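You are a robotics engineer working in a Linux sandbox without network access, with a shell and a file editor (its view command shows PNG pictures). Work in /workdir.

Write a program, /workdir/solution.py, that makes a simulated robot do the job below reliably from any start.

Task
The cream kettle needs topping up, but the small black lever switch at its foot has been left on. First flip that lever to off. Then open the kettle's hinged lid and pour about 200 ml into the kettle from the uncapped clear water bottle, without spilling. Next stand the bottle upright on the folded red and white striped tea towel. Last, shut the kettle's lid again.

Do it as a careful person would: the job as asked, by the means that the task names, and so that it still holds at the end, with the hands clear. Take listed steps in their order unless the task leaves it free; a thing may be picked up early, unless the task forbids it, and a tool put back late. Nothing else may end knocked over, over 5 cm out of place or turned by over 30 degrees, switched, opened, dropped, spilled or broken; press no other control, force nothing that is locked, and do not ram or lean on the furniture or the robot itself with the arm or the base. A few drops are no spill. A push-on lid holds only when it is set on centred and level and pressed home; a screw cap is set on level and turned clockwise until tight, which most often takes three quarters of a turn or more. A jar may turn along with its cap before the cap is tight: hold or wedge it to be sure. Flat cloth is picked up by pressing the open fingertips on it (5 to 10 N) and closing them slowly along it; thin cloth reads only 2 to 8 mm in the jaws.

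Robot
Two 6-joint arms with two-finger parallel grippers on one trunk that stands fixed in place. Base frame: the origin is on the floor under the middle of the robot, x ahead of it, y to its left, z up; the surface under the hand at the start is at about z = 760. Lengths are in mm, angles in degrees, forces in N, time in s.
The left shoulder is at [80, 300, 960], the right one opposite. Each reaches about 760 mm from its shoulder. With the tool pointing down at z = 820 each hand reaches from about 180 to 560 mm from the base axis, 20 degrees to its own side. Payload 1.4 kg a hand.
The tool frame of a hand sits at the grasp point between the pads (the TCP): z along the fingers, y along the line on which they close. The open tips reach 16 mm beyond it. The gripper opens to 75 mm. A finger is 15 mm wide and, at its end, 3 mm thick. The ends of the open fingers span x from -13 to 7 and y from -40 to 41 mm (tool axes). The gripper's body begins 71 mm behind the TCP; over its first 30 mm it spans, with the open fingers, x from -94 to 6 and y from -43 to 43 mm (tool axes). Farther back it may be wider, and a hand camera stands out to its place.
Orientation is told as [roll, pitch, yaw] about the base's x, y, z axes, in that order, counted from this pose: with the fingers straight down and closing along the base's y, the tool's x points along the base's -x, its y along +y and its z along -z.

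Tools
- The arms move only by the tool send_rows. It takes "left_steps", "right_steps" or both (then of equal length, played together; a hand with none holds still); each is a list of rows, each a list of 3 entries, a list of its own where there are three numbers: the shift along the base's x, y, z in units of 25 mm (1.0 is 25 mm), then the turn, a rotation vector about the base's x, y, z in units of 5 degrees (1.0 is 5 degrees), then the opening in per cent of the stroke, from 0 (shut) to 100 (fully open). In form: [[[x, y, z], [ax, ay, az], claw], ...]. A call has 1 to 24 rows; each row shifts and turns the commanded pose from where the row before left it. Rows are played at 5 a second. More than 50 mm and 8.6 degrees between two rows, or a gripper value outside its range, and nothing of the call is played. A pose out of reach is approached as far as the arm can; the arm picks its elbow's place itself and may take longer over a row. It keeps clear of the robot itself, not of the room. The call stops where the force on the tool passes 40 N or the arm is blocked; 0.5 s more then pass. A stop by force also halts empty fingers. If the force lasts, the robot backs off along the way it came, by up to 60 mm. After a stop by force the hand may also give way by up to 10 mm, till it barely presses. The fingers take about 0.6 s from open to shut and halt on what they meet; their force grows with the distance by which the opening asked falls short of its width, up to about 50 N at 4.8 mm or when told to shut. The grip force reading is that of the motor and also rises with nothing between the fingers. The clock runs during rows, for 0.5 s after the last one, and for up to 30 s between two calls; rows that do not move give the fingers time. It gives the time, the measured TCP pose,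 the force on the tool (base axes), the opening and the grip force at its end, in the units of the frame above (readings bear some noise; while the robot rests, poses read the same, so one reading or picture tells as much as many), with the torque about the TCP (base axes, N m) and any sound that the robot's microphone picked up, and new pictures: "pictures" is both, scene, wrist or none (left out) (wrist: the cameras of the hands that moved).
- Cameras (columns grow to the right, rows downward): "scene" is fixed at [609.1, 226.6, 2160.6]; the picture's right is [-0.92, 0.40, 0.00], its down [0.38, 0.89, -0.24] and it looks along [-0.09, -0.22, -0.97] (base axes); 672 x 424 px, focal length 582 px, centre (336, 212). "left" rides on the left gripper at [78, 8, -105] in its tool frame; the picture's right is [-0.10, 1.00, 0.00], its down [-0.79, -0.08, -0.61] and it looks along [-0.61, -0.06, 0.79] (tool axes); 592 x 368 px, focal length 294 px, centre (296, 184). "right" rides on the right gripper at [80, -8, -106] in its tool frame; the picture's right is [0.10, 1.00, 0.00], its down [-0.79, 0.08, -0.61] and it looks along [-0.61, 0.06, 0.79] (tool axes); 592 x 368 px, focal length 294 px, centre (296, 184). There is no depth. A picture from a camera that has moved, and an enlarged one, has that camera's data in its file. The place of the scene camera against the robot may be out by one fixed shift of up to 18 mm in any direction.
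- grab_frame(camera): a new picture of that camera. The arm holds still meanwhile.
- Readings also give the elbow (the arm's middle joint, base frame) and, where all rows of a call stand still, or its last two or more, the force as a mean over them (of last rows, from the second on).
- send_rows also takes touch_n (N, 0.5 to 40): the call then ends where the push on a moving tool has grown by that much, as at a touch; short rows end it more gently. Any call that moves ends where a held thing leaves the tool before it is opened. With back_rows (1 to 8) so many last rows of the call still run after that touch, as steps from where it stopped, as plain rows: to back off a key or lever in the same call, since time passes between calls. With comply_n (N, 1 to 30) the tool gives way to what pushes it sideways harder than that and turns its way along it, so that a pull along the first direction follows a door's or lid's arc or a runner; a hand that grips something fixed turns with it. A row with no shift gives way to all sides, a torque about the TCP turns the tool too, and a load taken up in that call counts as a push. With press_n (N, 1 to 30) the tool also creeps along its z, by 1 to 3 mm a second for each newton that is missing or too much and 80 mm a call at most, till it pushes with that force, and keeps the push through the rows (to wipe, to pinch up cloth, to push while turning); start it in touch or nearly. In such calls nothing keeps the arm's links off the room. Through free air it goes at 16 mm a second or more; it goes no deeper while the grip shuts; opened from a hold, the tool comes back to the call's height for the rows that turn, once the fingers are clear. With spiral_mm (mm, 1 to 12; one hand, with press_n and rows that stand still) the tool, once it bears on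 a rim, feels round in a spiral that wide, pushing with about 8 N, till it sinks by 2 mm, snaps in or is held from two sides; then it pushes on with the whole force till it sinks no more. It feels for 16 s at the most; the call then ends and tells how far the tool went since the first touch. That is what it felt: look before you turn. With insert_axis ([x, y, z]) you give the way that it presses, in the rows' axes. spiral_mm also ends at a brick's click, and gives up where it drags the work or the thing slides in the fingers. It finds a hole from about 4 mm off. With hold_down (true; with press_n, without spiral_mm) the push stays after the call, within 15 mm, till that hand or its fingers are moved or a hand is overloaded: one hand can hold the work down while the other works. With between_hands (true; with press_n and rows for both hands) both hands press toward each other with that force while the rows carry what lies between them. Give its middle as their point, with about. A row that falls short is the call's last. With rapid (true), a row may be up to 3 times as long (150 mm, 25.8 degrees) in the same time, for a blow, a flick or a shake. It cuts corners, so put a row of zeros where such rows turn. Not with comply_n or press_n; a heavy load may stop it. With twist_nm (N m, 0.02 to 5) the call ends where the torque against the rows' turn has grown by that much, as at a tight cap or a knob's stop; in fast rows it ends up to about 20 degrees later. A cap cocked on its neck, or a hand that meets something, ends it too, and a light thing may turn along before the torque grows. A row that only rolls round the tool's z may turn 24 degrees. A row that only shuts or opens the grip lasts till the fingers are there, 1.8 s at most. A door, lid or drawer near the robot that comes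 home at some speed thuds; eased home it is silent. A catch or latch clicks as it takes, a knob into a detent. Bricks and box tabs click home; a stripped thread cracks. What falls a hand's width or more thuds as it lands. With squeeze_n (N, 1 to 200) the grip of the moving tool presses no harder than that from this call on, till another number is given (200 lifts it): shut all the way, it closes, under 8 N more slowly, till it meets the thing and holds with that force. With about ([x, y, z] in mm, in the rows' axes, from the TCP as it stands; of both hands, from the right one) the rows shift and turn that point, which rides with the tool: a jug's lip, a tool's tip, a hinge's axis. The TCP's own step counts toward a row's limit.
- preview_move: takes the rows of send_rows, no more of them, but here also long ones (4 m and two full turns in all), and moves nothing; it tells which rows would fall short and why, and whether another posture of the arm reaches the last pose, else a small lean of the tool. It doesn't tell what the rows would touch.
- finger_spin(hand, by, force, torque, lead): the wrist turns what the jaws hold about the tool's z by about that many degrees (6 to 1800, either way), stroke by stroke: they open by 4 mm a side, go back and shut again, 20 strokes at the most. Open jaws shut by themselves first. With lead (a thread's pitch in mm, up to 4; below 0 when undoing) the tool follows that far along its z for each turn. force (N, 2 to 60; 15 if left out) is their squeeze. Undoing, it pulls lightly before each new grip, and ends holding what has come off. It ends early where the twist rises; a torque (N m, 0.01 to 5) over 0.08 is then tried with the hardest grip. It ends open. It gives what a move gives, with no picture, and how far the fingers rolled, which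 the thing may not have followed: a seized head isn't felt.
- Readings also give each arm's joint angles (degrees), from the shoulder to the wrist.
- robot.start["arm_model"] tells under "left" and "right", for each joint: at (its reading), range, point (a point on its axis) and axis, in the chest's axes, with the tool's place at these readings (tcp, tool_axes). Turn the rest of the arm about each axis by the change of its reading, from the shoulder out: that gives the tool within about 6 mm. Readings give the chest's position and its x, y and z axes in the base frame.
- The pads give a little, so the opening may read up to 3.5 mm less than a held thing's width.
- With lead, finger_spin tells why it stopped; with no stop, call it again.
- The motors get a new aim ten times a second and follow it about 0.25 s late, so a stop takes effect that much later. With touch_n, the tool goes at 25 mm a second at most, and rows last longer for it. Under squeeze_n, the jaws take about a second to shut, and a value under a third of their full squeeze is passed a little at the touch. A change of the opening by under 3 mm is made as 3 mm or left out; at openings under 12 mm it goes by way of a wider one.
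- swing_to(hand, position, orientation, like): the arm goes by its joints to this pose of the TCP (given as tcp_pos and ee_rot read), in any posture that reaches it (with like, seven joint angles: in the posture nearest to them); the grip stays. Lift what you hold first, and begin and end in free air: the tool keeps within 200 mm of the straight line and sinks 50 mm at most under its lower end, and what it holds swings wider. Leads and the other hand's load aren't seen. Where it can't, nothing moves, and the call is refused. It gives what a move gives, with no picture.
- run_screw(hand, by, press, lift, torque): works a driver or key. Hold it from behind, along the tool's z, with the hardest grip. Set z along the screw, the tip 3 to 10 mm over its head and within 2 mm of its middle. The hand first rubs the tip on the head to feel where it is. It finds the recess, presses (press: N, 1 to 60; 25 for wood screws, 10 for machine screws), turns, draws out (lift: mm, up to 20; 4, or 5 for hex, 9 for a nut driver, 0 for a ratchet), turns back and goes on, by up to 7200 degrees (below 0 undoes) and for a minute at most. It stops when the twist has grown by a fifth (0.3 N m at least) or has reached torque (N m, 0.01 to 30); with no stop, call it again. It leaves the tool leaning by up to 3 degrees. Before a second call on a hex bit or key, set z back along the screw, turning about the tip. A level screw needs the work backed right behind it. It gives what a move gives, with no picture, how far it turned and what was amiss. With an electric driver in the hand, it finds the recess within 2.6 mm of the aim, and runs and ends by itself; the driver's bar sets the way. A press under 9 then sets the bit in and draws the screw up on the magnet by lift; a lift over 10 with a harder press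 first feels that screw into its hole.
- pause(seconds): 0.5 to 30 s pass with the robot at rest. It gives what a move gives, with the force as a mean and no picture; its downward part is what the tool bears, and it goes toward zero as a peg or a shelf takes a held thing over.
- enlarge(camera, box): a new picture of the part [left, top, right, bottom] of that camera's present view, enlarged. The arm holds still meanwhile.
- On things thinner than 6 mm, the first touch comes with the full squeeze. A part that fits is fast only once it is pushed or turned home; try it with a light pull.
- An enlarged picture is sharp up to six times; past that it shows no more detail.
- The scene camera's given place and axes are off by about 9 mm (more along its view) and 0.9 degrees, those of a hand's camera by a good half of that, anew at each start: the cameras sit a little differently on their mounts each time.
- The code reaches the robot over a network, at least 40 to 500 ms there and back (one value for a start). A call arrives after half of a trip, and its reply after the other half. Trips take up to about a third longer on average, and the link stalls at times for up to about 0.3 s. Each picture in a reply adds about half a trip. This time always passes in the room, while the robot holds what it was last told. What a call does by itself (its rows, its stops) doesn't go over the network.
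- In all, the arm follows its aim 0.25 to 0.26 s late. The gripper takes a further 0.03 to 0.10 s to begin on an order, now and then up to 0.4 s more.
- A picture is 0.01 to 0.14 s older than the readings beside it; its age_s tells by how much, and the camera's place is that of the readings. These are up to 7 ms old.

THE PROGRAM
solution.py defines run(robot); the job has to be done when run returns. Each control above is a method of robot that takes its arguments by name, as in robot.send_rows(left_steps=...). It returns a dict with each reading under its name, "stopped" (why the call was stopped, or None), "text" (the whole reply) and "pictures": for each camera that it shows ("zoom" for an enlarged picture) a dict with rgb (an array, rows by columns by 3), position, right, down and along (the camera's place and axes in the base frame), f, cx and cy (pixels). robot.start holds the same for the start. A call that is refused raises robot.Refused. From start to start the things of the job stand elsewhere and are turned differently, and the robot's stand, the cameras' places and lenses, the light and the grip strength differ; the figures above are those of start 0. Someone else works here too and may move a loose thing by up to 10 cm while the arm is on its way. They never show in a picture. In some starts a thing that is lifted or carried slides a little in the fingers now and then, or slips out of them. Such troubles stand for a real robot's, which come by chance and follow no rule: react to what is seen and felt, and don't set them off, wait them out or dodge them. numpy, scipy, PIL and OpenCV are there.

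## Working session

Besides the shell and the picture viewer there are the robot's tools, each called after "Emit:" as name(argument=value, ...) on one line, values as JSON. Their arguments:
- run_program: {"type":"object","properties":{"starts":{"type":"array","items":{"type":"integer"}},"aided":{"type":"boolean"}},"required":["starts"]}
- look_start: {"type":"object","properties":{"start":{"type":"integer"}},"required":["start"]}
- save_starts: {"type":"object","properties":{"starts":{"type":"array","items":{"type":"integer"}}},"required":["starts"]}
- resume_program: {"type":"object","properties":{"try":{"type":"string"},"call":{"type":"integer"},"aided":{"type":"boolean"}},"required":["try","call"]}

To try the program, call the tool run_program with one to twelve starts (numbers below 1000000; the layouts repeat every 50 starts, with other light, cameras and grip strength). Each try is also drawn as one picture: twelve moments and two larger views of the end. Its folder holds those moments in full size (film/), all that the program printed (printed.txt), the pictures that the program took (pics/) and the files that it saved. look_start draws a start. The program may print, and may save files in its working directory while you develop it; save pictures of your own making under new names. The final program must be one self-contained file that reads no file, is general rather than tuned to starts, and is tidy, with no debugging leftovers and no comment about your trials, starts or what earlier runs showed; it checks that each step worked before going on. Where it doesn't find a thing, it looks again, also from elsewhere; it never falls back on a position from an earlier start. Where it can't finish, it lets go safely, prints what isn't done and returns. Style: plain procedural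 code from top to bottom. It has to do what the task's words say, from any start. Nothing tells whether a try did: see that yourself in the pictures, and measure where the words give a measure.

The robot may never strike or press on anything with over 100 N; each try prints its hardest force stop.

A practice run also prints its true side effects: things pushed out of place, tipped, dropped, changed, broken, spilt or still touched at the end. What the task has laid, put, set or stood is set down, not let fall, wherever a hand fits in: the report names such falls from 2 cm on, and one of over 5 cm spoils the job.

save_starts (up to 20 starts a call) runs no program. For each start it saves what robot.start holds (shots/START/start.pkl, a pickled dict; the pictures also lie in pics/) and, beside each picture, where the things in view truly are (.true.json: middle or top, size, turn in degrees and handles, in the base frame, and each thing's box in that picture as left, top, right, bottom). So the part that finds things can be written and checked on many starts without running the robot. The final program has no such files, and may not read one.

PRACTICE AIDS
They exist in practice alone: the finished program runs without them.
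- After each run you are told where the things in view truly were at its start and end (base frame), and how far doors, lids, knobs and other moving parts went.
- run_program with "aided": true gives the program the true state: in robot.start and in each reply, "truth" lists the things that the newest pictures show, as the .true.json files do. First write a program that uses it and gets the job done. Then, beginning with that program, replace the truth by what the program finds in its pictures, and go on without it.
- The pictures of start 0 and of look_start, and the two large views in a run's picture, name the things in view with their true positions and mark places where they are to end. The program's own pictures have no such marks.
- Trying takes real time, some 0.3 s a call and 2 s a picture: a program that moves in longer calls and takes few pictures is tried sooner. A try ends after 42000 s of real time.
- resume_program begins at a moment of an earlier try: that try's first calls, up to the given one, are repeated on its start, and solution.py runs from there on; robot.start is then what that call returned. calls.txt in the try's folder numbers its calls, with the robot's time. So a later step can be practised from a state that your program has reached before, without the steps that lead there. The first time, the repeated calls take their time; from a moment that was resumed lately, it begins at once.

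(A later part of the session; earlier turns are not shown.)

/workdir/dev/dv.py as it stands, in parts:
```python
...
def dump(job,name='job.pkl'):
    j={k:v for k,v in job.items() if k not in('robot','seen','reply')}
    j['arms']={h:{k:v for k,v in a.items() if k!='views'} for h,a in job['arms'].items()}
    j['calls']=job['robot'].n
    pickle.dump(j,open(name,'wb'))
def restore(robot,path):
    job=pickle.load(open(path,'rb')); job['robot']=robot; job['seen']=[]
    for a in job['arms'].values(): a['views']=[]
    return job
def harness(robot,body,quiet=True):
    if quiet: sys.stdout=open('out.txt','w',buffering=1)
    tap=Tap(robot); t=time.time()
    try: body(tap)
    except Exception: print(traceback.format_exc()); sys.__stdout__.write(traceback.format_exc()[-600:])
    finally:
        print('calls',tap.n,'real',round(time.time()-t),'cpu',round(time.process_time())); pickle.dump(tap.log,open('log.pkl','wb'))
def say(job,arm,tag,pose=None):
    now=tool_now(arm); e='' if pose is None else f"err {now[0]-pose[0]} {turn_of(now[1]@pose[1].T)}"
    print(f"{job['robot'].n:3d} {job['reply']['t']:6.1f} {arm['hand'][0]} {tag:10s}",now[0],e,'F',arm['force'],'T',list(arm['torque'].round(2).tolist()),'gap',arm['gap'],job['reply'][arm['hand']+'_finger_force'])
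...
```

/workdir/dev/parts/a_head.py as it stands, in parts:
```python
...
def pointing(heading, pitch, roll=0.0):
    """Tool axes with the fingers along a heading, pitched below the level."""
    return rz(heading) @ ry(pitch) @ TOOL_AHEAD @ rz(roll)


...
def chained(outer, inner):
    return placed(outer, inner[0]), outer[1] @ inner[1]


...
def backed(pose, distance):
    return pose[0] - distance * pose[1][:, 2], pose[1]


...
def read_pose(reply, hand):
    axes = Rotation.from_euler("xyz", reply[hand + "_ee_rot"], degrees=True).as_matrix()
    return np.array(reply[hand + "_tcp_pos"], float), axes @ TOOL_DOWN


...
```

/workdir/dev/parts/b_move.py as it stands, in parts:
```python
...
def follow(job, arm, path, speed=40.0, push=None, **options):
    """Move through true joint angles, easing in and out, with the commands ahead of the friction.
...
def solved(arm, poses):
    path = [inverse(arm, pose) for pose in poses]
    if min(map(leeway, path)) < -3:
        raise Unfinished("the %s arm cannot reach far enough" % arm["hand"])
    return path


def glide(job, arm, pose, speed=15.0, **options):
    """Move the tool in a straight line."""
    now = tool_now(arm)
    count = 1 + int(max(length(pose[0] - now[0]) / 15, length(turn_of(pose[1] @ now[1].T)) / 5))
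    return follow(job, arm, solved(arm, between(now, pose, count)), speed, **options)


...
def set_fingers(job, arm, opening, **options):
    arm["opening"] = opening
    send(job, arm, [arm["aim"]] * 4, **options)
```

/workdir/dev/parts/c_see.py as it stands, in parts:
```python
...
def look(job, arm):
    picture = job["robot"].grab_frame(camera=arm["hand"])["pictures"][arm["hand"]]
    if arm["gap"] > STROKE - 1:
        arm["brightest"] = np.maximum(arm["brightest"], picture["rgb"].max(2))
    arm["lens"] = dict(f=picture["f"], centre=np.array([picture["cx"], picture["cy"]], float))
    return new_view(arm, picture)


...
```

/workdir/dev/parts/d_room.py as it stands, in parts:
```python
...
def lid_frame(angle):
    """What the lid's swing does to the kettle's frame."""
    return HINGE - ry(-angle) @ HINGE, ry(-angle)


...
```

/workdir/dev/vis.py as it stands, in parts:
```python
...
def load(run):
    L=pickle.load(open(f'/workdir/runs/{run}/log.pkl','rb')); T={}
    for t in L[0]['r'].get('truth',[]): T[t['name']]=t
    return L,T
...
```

Emit:
resume_program(try="runs/011_start0", call=143, aided=true)

```text
start 0: the program ran to its end; ended at 380 s after 49 calls; force stops 0; side effects: none; picture: runs/013_start0/film.png
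truly, at the start (base frame, mm): kettle switch middle [604.0, -165.0, 789.0], turned to 14.0 degrees (shut 0.0, open 14.0); kettle lid middle [701.0, -113.0, 975.0], turned to -0.0 degrees (shut 0.0, open 82.0); water bottle middle [534.0, 203.0, 866.0], turned 98.0 degrees; kettle middle [700.0, -141.0, 874.0], turned -90.0 degrees; folded tea towel middle [405.0, -193.0, 768.0], turned -27.0 degrees; lid middle [450.0, -350.0, 766.0], turned -90.0 degrees; lid middle [400.0, -500.0, 913.0], turned -90.0 degrees; coffee jar middle [400.0, -500.0, 841.0], turned -90.0 degrees; dial middle [530.0, -450.0, 808.0], turned to 0.0 degrees (shut 0.0, open 355.0); kitchen timer middle [530.0, -450.0, 777.0], turned -90.0 degrees; teaspoon middle [590.0, -220.0, 767.0], turned -78.0 degrees; sponge middle [640.0, -510.0, 776.0]; kettle base middle [700.0, -110.0, 771.0], turned -90.0 degrees; mobile phone middle [625.0, 575.0, 765.0], turned 76.0 degrees; table ironing board middle [765.0, 250.0, 768.0], turned -90.0 degrees; creased handkerchief middle [768.0, 247.0, 777.0], its own corners [[626.0, 385.0, 778.0], [628.0, 126.0, 780.0], [893.0, 120.0, 777.0], [891.0, 379.0, 781.0]], 100% lying open
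truly, at the end (base frame, mm): kettle switch middle [605.0, -169.0, 798.0], turned to 0.0 degrees (shut 0.0, open 14.0); kettle lid middle [699.0, -112.0, 978.0], turned to 2.8 degrees (shut 0.0, open 82.0); water bottle middle [534.0, 203.0, 866.0], turned 98.0 degrees; kettle middle [700.0, -140.0, 874.0], turned -87.0 degrees; folded tea towel middle [405.0, -193.0, 768.0], turned -27.0 degrees; kettle base middle [700.0, -110.0, 771.0], turned -90.0 degrees; kettle cord middle [863.0, -109.0, 791.0]; teaspoon middle [590.0, -220.0, 767.0], turned -78.0 degrees; spray bottle trigger middle [764.0, -474.0, 985.0], turned to -0.0 degrees (shut 0.0, open 20.0); desk fan vanes middle [925.0, -431.0, 1025.0], turned to 0.0 degrees (shut 0.0, open 180.0); kettle plug middle [990.0, -15.0, 781.0], turned -88.0 degrees; desk fan speed dial middle [897.0, -423.0, 807.0], turned to 0.0 degrees (shut 0.0, open 120.0); spray bottle middle [770.0, -510.0, 895.0], turned -80.0 degrees; dial middle [530.0, -450.0, 808.0], turned to 0.0 degrees (shut 0.0, open 355.0); desk fan middle [965.0, -441.0, 959.0], turned -105.0 degrees; kitchen timer middle [530.0, -450.0, 777.0], turned -90.0 degrees
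truly, parts that move: kettle switch turns from 0 (shut) to 14 (open) degrees: 14 at the start, -0 to 14 on the way, 0 at the end; kettle lid turns from 0 (shut) to 82 (open) degrees: -0 at the start, -0 to 10.3 on the way, 2.8 at the end; dial turns from 0 (shut) to 355 (open) degrees: 0 at the start, 0 to 0 on the way, 0 at the end; spray bottle trigger turns from 0 (shut) to 20 (open) degrees: -0 at the start, -0 to -0 on the way, -0 at the end; desk fan speed dial turns from 0 (shut) to 120 (open) degrees: 0 at the start, 0 to 0 on the way, 0 at the end; desk fan vanes turns from 0 (shut) to 180 (open) degrees: 0 at the start, 0 to 0 on the way, 0 at the end
```

```bash
cd /workdir/runs; d=$(ls -d */ | tail -1); cat ${d}out.txt | cut -c1-170; ls ${d}pics | grep png | tr '\n' ' '
```

```text
  2  316.0 r pre        [ 559.4 -176.7  845.9] err [-2.3  0.4  0.6] [ 0.  -0.3 -0.1] F [ 0.5 -0.9  2.6] T [-0.09, 0.07, -0.01] gap 46.1 0.1
  5  320.4 r near       [ 581.6 -172.8  809.6] err [0.3 0.6 0.3] [-0.1 -0.3 -0. ] F [ 0.4 -0.5  2.3] T [-0.05, 0.01, 0.0] gap 46.1 0.0
  6  322.5 r under      [ 605.9 -169.9  796.6] err [ 0.  -1.2 -0.7] [ 0.2  0.  -0. ] F [-3.3 -0.6  2.5] T [-0.01, -0.06, 0.04] gap 46.1 0.0
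  7  324.2 r F2         [ 607.7 -168.9  798.8] err [ 1.9 -0.1  1.4] [ 0.4 -0.1 -0.1] F [-4.6 -1.1 -0.2] T [-0.01, -0.03, -0.03] gap 46.1 0.8
     kettle switch 13.9 [700.0, -141.0, 874.0] 0 -90.0 11
  9  327.3 r sq8        [ 603.8 -170.   792.5] err [-2.1 -1.3 -4.8] [-0.   1.4  0. ] F [-4.1 -0.5  1.1] T [0.03, -0.17, 0.02] gap 27.4 9.4
     kettle switch 13.0 [700.0, -141.0, 874.0] 0 -90.0 15
 11  329.1 r sq15       [ 603.8 -170.   792.5] err [-2.1 -1.3 -4.8] [-0.   1.4  0. ] F [-3.4 -0.8  0.4] T [-0.04, -0.12, -0.01] gap 27.4 9.3
     kettle switch 13.0 [700.0, -141.0, 874.0] 0 -90.0 17
 13  331.4 r sq22       [ 603.  -169.1  793.1] err [-2.8 -0.4 -4.2] [0.3 1.4 0.6] F [-5.8 -1.3  1.2] T [0.03, -0.26, -0.04] gap 26.2 18.8
     kettle switch 11.5 [700.0, -141.0, 874.0] 0 -90.0 21
   ! 15 send_rows None ['heard: click']
 15  333.1 r sq30       [ 604.  -168.2  798.6] err [-1.9  0.6  1.2] [0.5 0.4 1.3] F [-9.1 -2.5  2.2] T [0.01, -0.66, -0.16] gap 19.9 29.0
     kettle switch -0.0 [702.0, -141.0, 874.0] 0 -90.0 23
 17  334.5 r relax      [ 604.  -169.5  799. ] err [-1.9 -0.7 -6.4] [0.  0.4 1. ] F [-0.3 -0.9 -4.5] T [0.07, -0.82, 0.08] gap 19.7 28.7
 19  337.8 r near       [ 573.7 -176.6  805.9] err [-2.6 -2.3 -7.4] [ 0.2  0.9 -0.1] F [ 3.1  0.5 -2. ] T [0.05, 0.15, -0.02] gap 45.8 0.0
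     kettle switch 0.0 [702.0, -140.0, 874.0] 0 -90.0 28
 26  351.2 r preknob    [ 656.7 -112.6 1006.5] err [-0.4  0.6 -2. ] [-0.1  0.2 -0.1] F [-3.  -1.3  1. ] T [-0.03, -0.06, -0.01] gap 49.9 0.1
 29  355.7 r knob       [704.9 -99.5 993. ] err [0.7 0.4 0.9] [ 0.2 -0.   0.2] F [3.2 1.4 1.3] T [-0.01, 0.06, -0.02] gap 49.9 0.1
 31  357.6 r grip       [705.  -98.9 993.6] err [0.8 1.  1.5] [ 0.2 -0.2  0.4] F [-0.7  0.3  1.3] T [-0.03, -0.03, -0.01] gap 22.8 49.9
 32  359.5 r a5         [705.3 -99.1 993.2] err [ 1.   2.9 -5.1] [-2.2 -0.6  0.6] F [ 5.5  2.2 -0.6] T [-0.44, -0.17, -0.05] gap 22.8 50.1
     kettle lid 0.1 [702.0, -140.0, 874.0] 0 -90.0 47
 34  361.7 r a10        [704.8 -99.7 994.4] err [  0.5   5.  -10. ] [-1.6 -0.2  0.8] F [ 8.8  2.8 -0.4] T [-0.33, 0.02, 0.02] gap 22.6 50.1
     kettle lid 0.1 [702.0, -140.0, 874.0] 0 -90.0 50
 36  363.9 r a15        [ 702.7 -101.6  995.6] err [ -1.7   6.2 -14.7] [-1.3  0.7  1.2] F [ 5.7  3.8 -1.7] T [-0.18, -0.17, 0.03] gap 22.1 49.8
     kettle lid 0.1 [701.0, -141.0, 874.0] 1 -89.0 54
 38  366.0 r a20        [ 699.9 -103.3  996.2] err [ -4.5   8.2 -19.6] [-1.5  1.6  1.8] F [ 5.7  3.2 -2.6] T [-0.26, -0.14, 0.06] gap 21.8 50.3
     kettle lid 0.1 [700.0, -141.0, 875.0] 1 -88.0 58
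 40  368.2 r a25        [ 700.7 -110.3  998.4] err [ -3.7   5.2 -22.5] [-2.6  1.8  1.7] F [ 6.9  4.2 -2.2] T [-0.41, -0.12, 0.0] gap 21.6 50.0
     kettle lid 0.1 [700.0, -144.0, 876.0] 3 -88.0 61
 42  370.5 r a30        [ 699.7 -106.  1007.3] err [ -4.8  14.1 -18.5] [0.3 2.2 2.5] F [11.2  5.  -2. ] T [0.01, 0.17, 0.05] gap 21.6 50.3
     kettle lid 10.3 [700.0, -140.0, 874.0] 0 -87.0 65
   ! 44 send_rows None ["right hand out of reach, approached as far as the arm can: row 1 (row 1: the arm can't take that pose from this posture; short by 0.0 mm and 3.0 
     kettle lid 2.8 [700.0, -140.0, 874.0] 0 -87.0 69
 48  379.4 r a45        [ 705.5 -135.3 1033.5] err [ 0.7  0.7 -4. ] [-0.2  1.7  2.6] F [2.3 0.8 1.2] T [-0.05, 0.03, -0.02] gap 0.0 39.0
     kettle lid 2.8 [700.0, -140.0, 874.0] 0 -87.0 73
calls 49 real 73 cpu 1
186_right.png 188_right.png 190_right.png 192_right.png 194_right.png 198_right.png 206_right.png 209_right.png 213_right.png 215_right.png 217_right.png 219_right.png 221_right.png 223_right.png 226_right.png 230_right.png 
```

```bash
cd /workdir/dev; python3 - <<'EOF'
from dv import *
L=pickle.load(open('../runs/013_start0/log.pkl','rb'))
for n in(42,44): print([l for l in L[n][2]['text'].split('\n') if not l.startswith(('left','chest'))], L[n][1]['right_steps'][0])
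EOF
cat > ../solution.py <<'EOF'
import sys; sys.path.insert(0,'/workdir/dev')
from dv import *
def body(robot):
    job=restore(robot,'/workdir/runs/013_start0/job.pkl'); job['reply']=robot.start
    T=lambda n:robot.truth[n]['now']
    K=job['kettle']; arm=job['arms']['right']
    def tr(n='kettle lid'): look(job,arm); print('    ',n,T(n),robot.truth['kettle']['centre'],robot.truth['kettle']['tilt'],robot.truth['kettle']['yaw'])
    def kp(ang,h=15,pitch=12,back=0,up=0):
        axes=pointing(-90+h,pitch)
        return backed(chained(job['kettle'],chained(lid_frame(ang),(KNOB+up*UP-axes@[-2,0,0],axes))),back)
    p=kp(0); Z=np.zeros(3)
    for f in (2,3,4,5,6,7,8,9):
        glide(job,arm,p,12,push=K[1]@[.1*f,0,f]); say(job,arm,f'F{f}',p); tr()
        if T('kettle lid')>5 or arm['gap']<5 or robot.truth['kettle']['tilt']>5: break
    print('offset',arm['aim'][0]-read_pose(job['reply'],'right')[0])
    a=T('kettle lid'); glide(job,arm,kp(a),30,push=Z); say(job,arm,'relax',kp(a)); tr()
    if a<5 or arm['gap']<5: return
    for b in (45,60,70,78,84):
        if b<a: continue
        follow(job,arm,solved(arm,[kp(x) for x in np.linspace(a,b,4)[1:]]),10,push=Z); a=b; say(job,arm,f'a{a}',kp(a)); tr()
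        if arm['gap']<5 or robot.truth['kettle']['tilt']>3: return
    dump(job,'job2.pkl')
    for b in (84,76,68,60,52,44,36):
        follow(job,arm,solved(arm,[kp(x) for x in np.linspace(a,b,4)[1:]]),10,push=Z); a=b; say(job,arm,f'a{a}',kp(a)); tr()
        set_fingers(job,arm,44); robot.pause(seconds=1); tr()
        if abs(T('kettle lid')-a)>20: break
        set_fingers(job,arm,0)
def run(robot): harness(robot,body)
EOF
sed -n '172,176p' ../runs/013_start0/calls.txt
```

```text
['t: 370.5', 'right_tcp_pos: [698.8, -109.0, 1008.5]', 'right_ee_rot: [79.7, -59.1, -57.6]', 'right_ft_force: [11.2, 5.0, -2.0]', 'right_wrist_torque: [0.01, 0.17, 0.05]', 'right_finger_gap: 21.6', 'right_finger_force: 50.3', 'right_joint angles: [12.0, 42.7, 0.0, 80.9, -28.2, 78.5, 29.4]', 'right_elbow: [254.8, -258.9, 1153.9]', "right joints allow a turn about the tool's z of: [80.0, -140.0]"] [[0.017498594021180907, -0.02058132537828783, 0.056589903920303185], [0.07186344867175468, -0.023845637995816897, -0.02187947750562623], 0.0]
['t: 372.3', 'right_tcp_pos: [698.0, -107.3, 1007.7]', 'right_ee_rot: [79.5, -59.0, -57.3]', 'right_ft_force: [0.4, -0.5, -0.7]', 'right_mean force: [0.47, 0.22, -0.09]', 'right_wrist_torque: [0.0, -0.03, 0.0]', 'right_finger_gap: 39.6', 'right_finger_force: 0.0', 'right_joint angles: [12.1, 42.8, 0.0, 80.9, -28.1, 78.5, 29.5]', 'right_elbow: [254.8, -258.0, 1154.0]', "right hand out of reach, approached as far as the arm can: row 1 (row 1: the arm can't take that pose from this posture; short by 0.0 mm and 3.0 degrees)", "right joints allow a turn about the tool's z of: [80.0, -140.0]"] [[0.0, 0.0, 0.0], [0.0, 0.0, 0.0], 53.333333333333336]
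172 355.7 s send_rows
173 355.9 s grab_frame
174 357.6 s send_rows
175 359.5 s send_rows
176 359.7 s grab_frame
```

Emit:
resume_program(try="runs/013_start0", call=174, aided=true)

```text
start 0: the program ran to its end; ended at 373 s after 14 calls; force stops 0; side effects: kettle lid is still touched; picture: runs/014_start0/film.png
truly, at the start (base frame, mm): kettle switch middle [604.0, -165.0, 789.0], turned to 14.0 degrees (shut 0.0, open 14.0); kettle lid middle [701.0, -113.0, 975.0], turned to -0.0 degrees (shut 0.0, open 82.0); water bottle middle [534.0, 203.0, 866.0], turned 98.0 degrees; kettle middle [700.0, -141.0, 874.0], turned -90.0 degrees; folded tea towel middle [405.0, -193.0, 768.0], turned -27.0 degrees; lid middle [450.0, -350.0, 766.0], turned -90.0 degrees; lid middle [400.0, -500.0, 913.0], turned -90.0 degrees; coffee jar middle [400.0, -500.0, 841.0], turned -90.0 degrees; dial middle [530.0, -450.0, 808.0], turned to 0.0 degrees (shut 0.0, open 355.0); kitchen timer middle [530.0, -450.0, 777.0], turned -90.0 degrees; teaspoon middle [590.0, -220.0, 767.0], turned -78.0 degrees; sponge middle [640.0, -510.0, 776.0]; kettle base middle [700.0, -110.0, 771.0], turned -90.0 degrees; mobile phone middle [625.0, 575.0, 765.0], turned 76.0 degrees; table ironing board middle [765.0, 250.0, 768.0], turned -90.0 degrees; creased handkerchief middle [768.0, 247.0, 777.0], its own corners [[626.0, 385.0, 778.0], [628.0, 126.0, 780.0], [893.0, 120.0, 777.0], [891.0, 379.0, 781.0]], 100% lying open
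truly, at the end (base frame, mm): kettle lid middle [699.0, -119.0, 977.0], turned to 2.5 degrees (shut 0.0, open 82.0); water bottle middle [534.0, 203.0, 866.0], turned 98.0 degrees; kettle middle [704.0, -146.0, 874.0], turned -79.0 degrees; folded tea towel middle [405.0, -193.0, 768.0], turned -27.0 degrees; kettle base middle [699.0, -111.0, 771.0], turned -90.0 degrees; kettle cord middle [863.0, -109.0, 791.0]; teaspoon middle [590.0, -220.0, 767.0], turned -78.0 degrees; kettle plug middle [990.0, -15.0, 781.0], turned -88.0 degrees; spray bottle trigger middle [764.0, -474.0, 985.0], turned to -0.0 degrees (shut 0.0, open 20.0); desk fan vanes middle [925.0, -431.0, 1025.0], turned to 0.0 degrees (shut 0.0, open 180.0); creased handkerchief middle [768.0, 247.0, 777.0], its own corners [[626.0, 385.0, 778.0], [628.0, 126.0, 780.0], [893.0, 120.0, 777.0], [891.0, 379.0, 781.0]], 100% lying open; table ironing board middle [765.0, 250.0, 768.0], turned -90.0 degrees; lid middle [450.0, -350.0, 766.0], turned -90.0 degrees; desk fan speed dial middle [897.0, -423.0, 807.0], turned to 0.0 degrees (shut 0.0, open 120.0); iron cord middle [1021.0, 101.0, 777.0]; dial middle [530.0, -450.0, 808.0], turned to 0.0 degrees (shut 0.0, open 355.0)
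truly, parts that move: kettle switch turns from 0 (shut) to 14 (open) degrees: 14 at the start, -0 to 14 on the way, 0 at the end; kettle lid turns from 0 (shut) to 82 (open) degrees: -0 at the start, -0 to 2.8 on the way, 2.5 at the end; dial turns from 0 (shut) to 355 (open) degrees: 0 at the start, 0 to 0 on the way, 0 at the end; spray bottle trigger turns from 0 (shut) to 20 (open) degrees: -0 at the start, -0 to -0 on the way, -0 at the end; desk fan speed dial turns from 0 (shut) to 120 (open) degrees: 0 at the start, 0 to 0 on the way, 0 at the end; desk fan vanes turns from 0 (shut) to 180 (open) degrees: 0 at the start, 0 to 0 on the way, 0 at the end
```

```bash
cd /workdir/runs; d=$(ls -d */ | tail -1); cat ${d}out.txt | cut -c1-170
```

```text
  1  359.1 r F2         [705.  -98.4 994.4] err [0.7 1.6 2.3] [ 0.3 -0.4  0.4] F [-0.1 -0.6 -0.6] T [-0.01, 0.02, -0.02] gap 22.8 50.1
     kettle lid 0.0 [702.0, -140.0, 874.0] 0 -90.0
  3  360.7 r F3         [705.2 -98.2 995. ] err [1.  1.7 2.9] [ 0.4 -0.5  0.4] F [ 1.6  1.3 -0.8] T [0.05, -0.05, 0.01] gap 22.8 49.9
     kettle lid 0.0 [702.0, -140.0, 874.0] 0 -90.0
  5  362.2 r F4         [705.1 -97.5 996. ] err [0.8 2.5 4. ] [ 0.4 -0.7  0.4] F [ 4.8  1.8 -2.6] T [0.01, -0.01, 0.0] gap 22.8 49.8
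     kettle lid 0.0 [702.0, -140.0, 874.0] 0 -90.0
  7  363.8 r F5         [705.4 -98.3 996.7] err [1.1 1.7 4.7] [ 0.4 -0.8  0.3] F [ 4.8  2.1 -2.4] T [0.0, 0.18, 0.02] gap 22.8 49.9
     kettle lid 0.0 [702.0, -140.0, 874.0] 0 -90.0
  9  366.8 r F6         [706.  -98.  998.9] err [1.8 1.9 6.8] [ 0.5 -0.3  0.2] F [-14.8  -4.3 -10.3] T [0.18, -0.21, -0.05] gap 22.8 49.9
     kettle lid 0.2 [702.0, -140.0, 874.0] 0 -90.0
   ! 11 send_rows stopped in row 9 (right hand): the held thing left the tool; the commanded pose is now the measured one ['stopped in row 9 (right hand): the held thing 
 11  369.9 r F7         [ 728.   -90.9 1147.2] err [ 23.7   9.1 155.2] [  6.7 -24.2  -0.4] F [-0.8 -1.1 -0.2] T [-0.01, 0.01, 0.02] gap 0.0 38.6
     kettle lid 2.8 [704.0, -146.0, 874.0] 0 -79.0
offset [0. 0. 0.]
 13  372.9 r relax      [ 705.8  -98.6 1008.5] err [ 1.5  2.5 12.9] [ 0.8 -2.2  0.3] F [-2.3 -0.3  2.9] T [-0.1, 0.09, -0.05] gap 0.0 38.4
     kettle lid 2.5 [704.0, -146.0, 874.0] 0 -79.0
calls 14 real 215 cpu 1
```

```bash
cd /workdir; ls; ls dev dev/parts runs; wc -l dev/parts/*.py dev/dv.py; cat dev/parts/a_head.py
```

```text
dev
pics
runs
shots
solution.py
start0
dev:
__pycache__
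all.pkl
cal2.pkl
dv.py
efit.py
efit2.py
feas.py
kfit.py
kin.py
kmodel.py
kv.pkl
lib.py
mkjob.py
ov.py
ov0.png
ov1.png
ov2.png
ov3.png
ov4.png
parts
s.png
sheet.py
t.py
t2.py
t3.py
t4.py
t5.py
t6.py
t7.py
t8.py
t9.py
vis.py

dev/parts:
a_head.py
b_move.py
c_see.py
d_room.py
e_lever.py

runs:
002_start1
005_start0
006_start0
007_start10
007_start20
007_start28
008_start0
008_start13
008_start19
008_start9
009_start0
010_start0
011_start0
011_start9
012_start0
013_start0
014_start0
  239 dev/parts/a_head.py
   85 dev/parts/b_move.py
  294 dev/parts/c_see.py
  182 dev/parts/d_room.py
   40 dev/parts/e_lever.py
   62 dev/dv.py
  902 total
"""Switch the kettle off, top it up from the bottle, stand the bottle on the towel, shut the lid.

Lengths are in mm and angles in degrees. Everything is found with the two hand cameras.
"""
import itertools

import cv2
import numpy as np
from scipy.optimize import least_squares
from scipy.spatial.transform import Rotation

TABLE = 760.0
UP = np.array([0.0, 0.0, 1.0])

# The arms
SIDES = {"left": 1.0, "right": -1.0}
LOWEST = np.array([-148.0, -88, 2, -88, -88, -118])
HIGHEST = np.array([148.0, 118, 175, 88, 88, 118])
FRICTION_LAG = np.array([0.18, 0.43, 0.42, 0.34, 0.26, 0.29])
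STIFFNESS = np.radians([80.0, 80, 80, 12, 12, 12])
BACKLASH = np.array([0.12, 0.06, 0.02, 0.02, 0.02, 0.0])
WRIST_TO_TCP = np.array([44.0, 0, 166.3])
TOOL_DOWN = np.diag([-1.0, 1, -1])
TOOL_AHEAD = np.array([[0.0, 0, 1], [0, 1, 0], [-1, 0, 0]])
STROKE = 75.0

# The kettle, from the middle of its foot, with x toward the spout
RIM = 212.0
HINGE = np.array([-62.0, 0, 214])
KNOB = np.array([11.0, 0, 236.7])
LID_OPEN = 82.0
LEVER_BEARING = 120.0
LEVER_PIVOT = np.array([73.0, 0, 38])
LEVER_ON = 14.0


class Unfinished(Exception):
    """The job cannot go on."""


# ---------------------------------------------------------------- geometry

def rx(angle):
    c, s = np.cos(np.radians(angle)), np.sin(np.radians(angle))
    return np.array([[1, 0, 0], [0, c, -s], [0, s, c]])


def ry(angle):
    c, s = np.cos(np.radians(angle)), np.sin(np.radians(angle))
    return np.array([[c, 0, s], [0, 1, 0], [-s, 0, c]])


def rz(angle):
    c, s = np.cos(np.radians(angle)), np.sin(np.radians(angle))
    return np.array([[c, -s, 0], [s, c, 0], [0, 0, 1]])


def turn_by(vector):
    return Rotation.from_rotvec(np.radians(vector)).as_matrix()


def turn_of(matrix):
    return np.degrees(Rotation.from_matrix(matrix).as_rotvec())


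def length(v):
    return np.linalg.norm(v, axis=-1)


def unit(v):
    return v / (length(v)[..., None] + 1e-9)


def bearing(v):
    return np.degrees(np.arctan2(v[1], v[0]))


def wrapped(angle):
    return (angle + 180) % 360 - 180


def pointing(heading, pitch, roll=0.0):
    """Tool axes with the fingers along a heading, pitched below the level."""
    return rz(heading) @ ry(pitch) @ TOOL_AHEAD @ rz(roll)


def circle(radius, height, angles):
    a = np.radians(angles)
    return np.stack(np.broadcast_arrays(radius * np.cos(a), radius * np.sin(a), height), -1)


def placed(pose, points):
    return pose[0] + np.asarray(points, float) @ pose[1].T


def within(pose, points):
    return (np.asarray(points, float) - pose[0]) @ pose[1]


def chained(outer, inner):
    return placed(outer, inner[0]), outer[1] @ inner[1]


def inverted(pose):
    return -pose[0] @ pose[1], pose[1].T


def shifted(pose, by):
    return pose[0] + by, pose[1]


def backed(pose, distance):
    return pose[0] - distance * pose[1][:, 2], pose[1]


def between(start, end, count):
    turn = turn_of(end[1] @ start[1].T)
    return [(start[0] + t * (end[0] - start[0]), turn_by(t * turn) @ start[1])
            for t in np.linspace(0, 1, count + 1)[1:]]


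# ---------------------------------------------------------------- arm model

def links(arm, q, hand=None):
    """The tool's pose, and the places of shoulder, elbow and the two wrist joints.

    hand is the way from the wrist to the TCP; without it, the way that was measured is taken.
    """
    swing = rz(q[0])
    shoulder = arm["root"] + 20 * swing[:, 0]
    elbow = shoulder + swing @ ry(q[1]) @ [0, 0, 264.0]
    wrist = elbow + swing @ ry(q[1] + q[2] - 90) @ [245, 0, 60.0]
    bent = swing @ ry(q[1] + q[2] + q[3] - 90)
    palm = wrist + 74 * bent[:, 0]
    axes = bent @ rz(q[4]) @ TOOL_AHEAD @ rz(q[5])
    return (palm + axes @ (arm["tcp"] if hand is None else hand), axes), (shoulder, elbow, wrist, palm)


def forward(arm, q, hand=None):
    return links(arm, q, hand)[0]


def inverse(arm, pose, hand=None):
    """Joint angles for a tool pose; None where it is out of reach."""
    palm = pose[0] - pose[1] @ (arm["tcp"] if hand is None else hand) - arm["root"]
    swing = bearing(palm)
    axes = rz(-swing) @ pose[1]
    sideways = np.degrees(np.arcsin(np.clip(axes[1, 2], -1, 1)))
    pitch = bearing([axes[0, 2], -axes[2, 2]])
    roll = bearing((pointing(0, pitch) @ rx(-sideways)).T @ axes[:, 0])
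    out = np.hypot(palm[0], palm[1]) - 20 - 74 * np.cos(np.radians(pitch))
    up = palm[2] + 74 * np.sin(np.radians(pitch))
    forearm = np.hypot(245, 60)
    cosine = (out ** 2 + up ** 2 - 264 ** 2 - forearm ** 2) / (2 * 264 * forearm)
    if abs(cosine) > 1:
        return None
    bend = np.arccos(cosine)
    lean = bearing([up, out]) - bearing([264 + forearm * cosine, forearm * np.sin(bend)])
    elbow = np.degrees(bend) + bearing([245, 60])
    return np.array([swing, lean, elbow, pitch + 90 - lean - elbow, sideways, roll])


def leeway(q):
    """Degrees to the nearest joint limit or to the stretched elbow."""
    if q is None:
        return -99.0
    return min((q - LOWEST).min(), (HIGHEST - q).min(), (q[2] - 22) / 2)


def joint_axes(arm, q):
    (_, axes), (_, elbow, wrist, palm) = links(arm, q)
    across = rz(q[0])[:, 1]
    lines = np.array([UP, across, across, across, np.cross(unit(palm - wrist), across), axes[:, 2]])
    return lines, np.array([arm["root"], arm["root"] + 20 * rz(q[0])[:, 0], elbow, wrist, palm, palm])


def weight_torques(arm, q):
    """Torque in N m that the arm's own weight and its load put on each joint."""
    (tcp, axes), (shoulder, elbow, wrist, palm) = links(arm, q)
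    lines, pivots = joint_axes(arm, q)
    masses = np.array([1.3, 1.0, 0.45, 0.4, 0.75, arm["load"]])
    places = np.array([(shoulder + elbow) / 2, (elbow + wrist) / 2, palm, palm + 20 * axes[:, 2],
                       palm + axes @ [15, 0, 80], tcp])
    carried = np.array([1, 2, 3, 4, 5, 5]) >= np.arange(6)[:, None]
    moments = (carried * masses) @ places - (carried @ masses)[:, None] * pivots
    return (np.cross(moments, -9.81e-3 * UP) * lines).sum(1)


def give_under(arm, q, force, point):
    """How far the joints must be commanded beyond q for the hand to push with a force at a point."""
    lines, pivots = joint_axes(arm, q)
    return (np.cross((point - pivots) / 1000, force) * lines).sum(1) / STIFFNESS


def misreading(arm, q):
    """How far the joints truly lie from their readings."""
    return arm["offsets"] + arm["flex"] * weight_torques(arm, q)


def joints_now(arm):
    return arm["read"] + misreading(arm, arm["read"]) + arm["slack"]


def tool_now(arm):
    return forward(arm, joints_now(arm))


def read_pose(reply, hand):
    axes = Rotation.from_euler("xyz", reply[hand + "_ee_rot"], degrees=True).as_matrix()
    return np.array(reply[hand + "_tcp_pos"], float), axes @ TOOL_DOWN


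def camera_axes(picture):
    u, _, v = np.linalg.svd(np.array([picture["right"], picture["down"], picture["along"]]).T)
    return u @ v


def new_arm(robot, hand):
    tool = read_pose(robot.start, hand)
    picture = robot.start["pictures"][hand]
    arm = dict(hand=hand, side=SIDES[hand], root=np.array([60, 300 * SIDES[hand], 960.0]),
               tcp=WRIST_TO_TCP, aim=tool, sag=np.zeros(6), way=np.zeros(6), extra=np.zeros(6), opening=STROKE, load=0.0, hold=None,
               offsets=np.zeros(6), flex=np.zeros(6), slack=np.zeros(6), skew=np.zeros(3), views=[],
               mount=chained(inverted(tool), (np.array(picture["position"]), camera_axes(picture))),
               brightest=picture["rgb"].max(2), tint=None)
    take_readings(arm, robot.start)
    return arm


def take_readings(arm, reply):
    hand = arm["hand"]
    read = inverse(arm, read_pose(reply, hand), WRIST_TO_TCP)
    moved = read - arm.get("read", read)
    arm["slack"] = np.clip(arm["slack"] - moved * (abs(moved) > 0.1), -BACKLASH, BACKLASH)
    arm["read"] = read
    arm["gap"] = reply[hand + "_finger_gap"]
    arm["force"] = np.array(reply[hand + "_ft_force"])
    arm["torque"] = np.array(reply[hand + "_wrist_torque"])
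```

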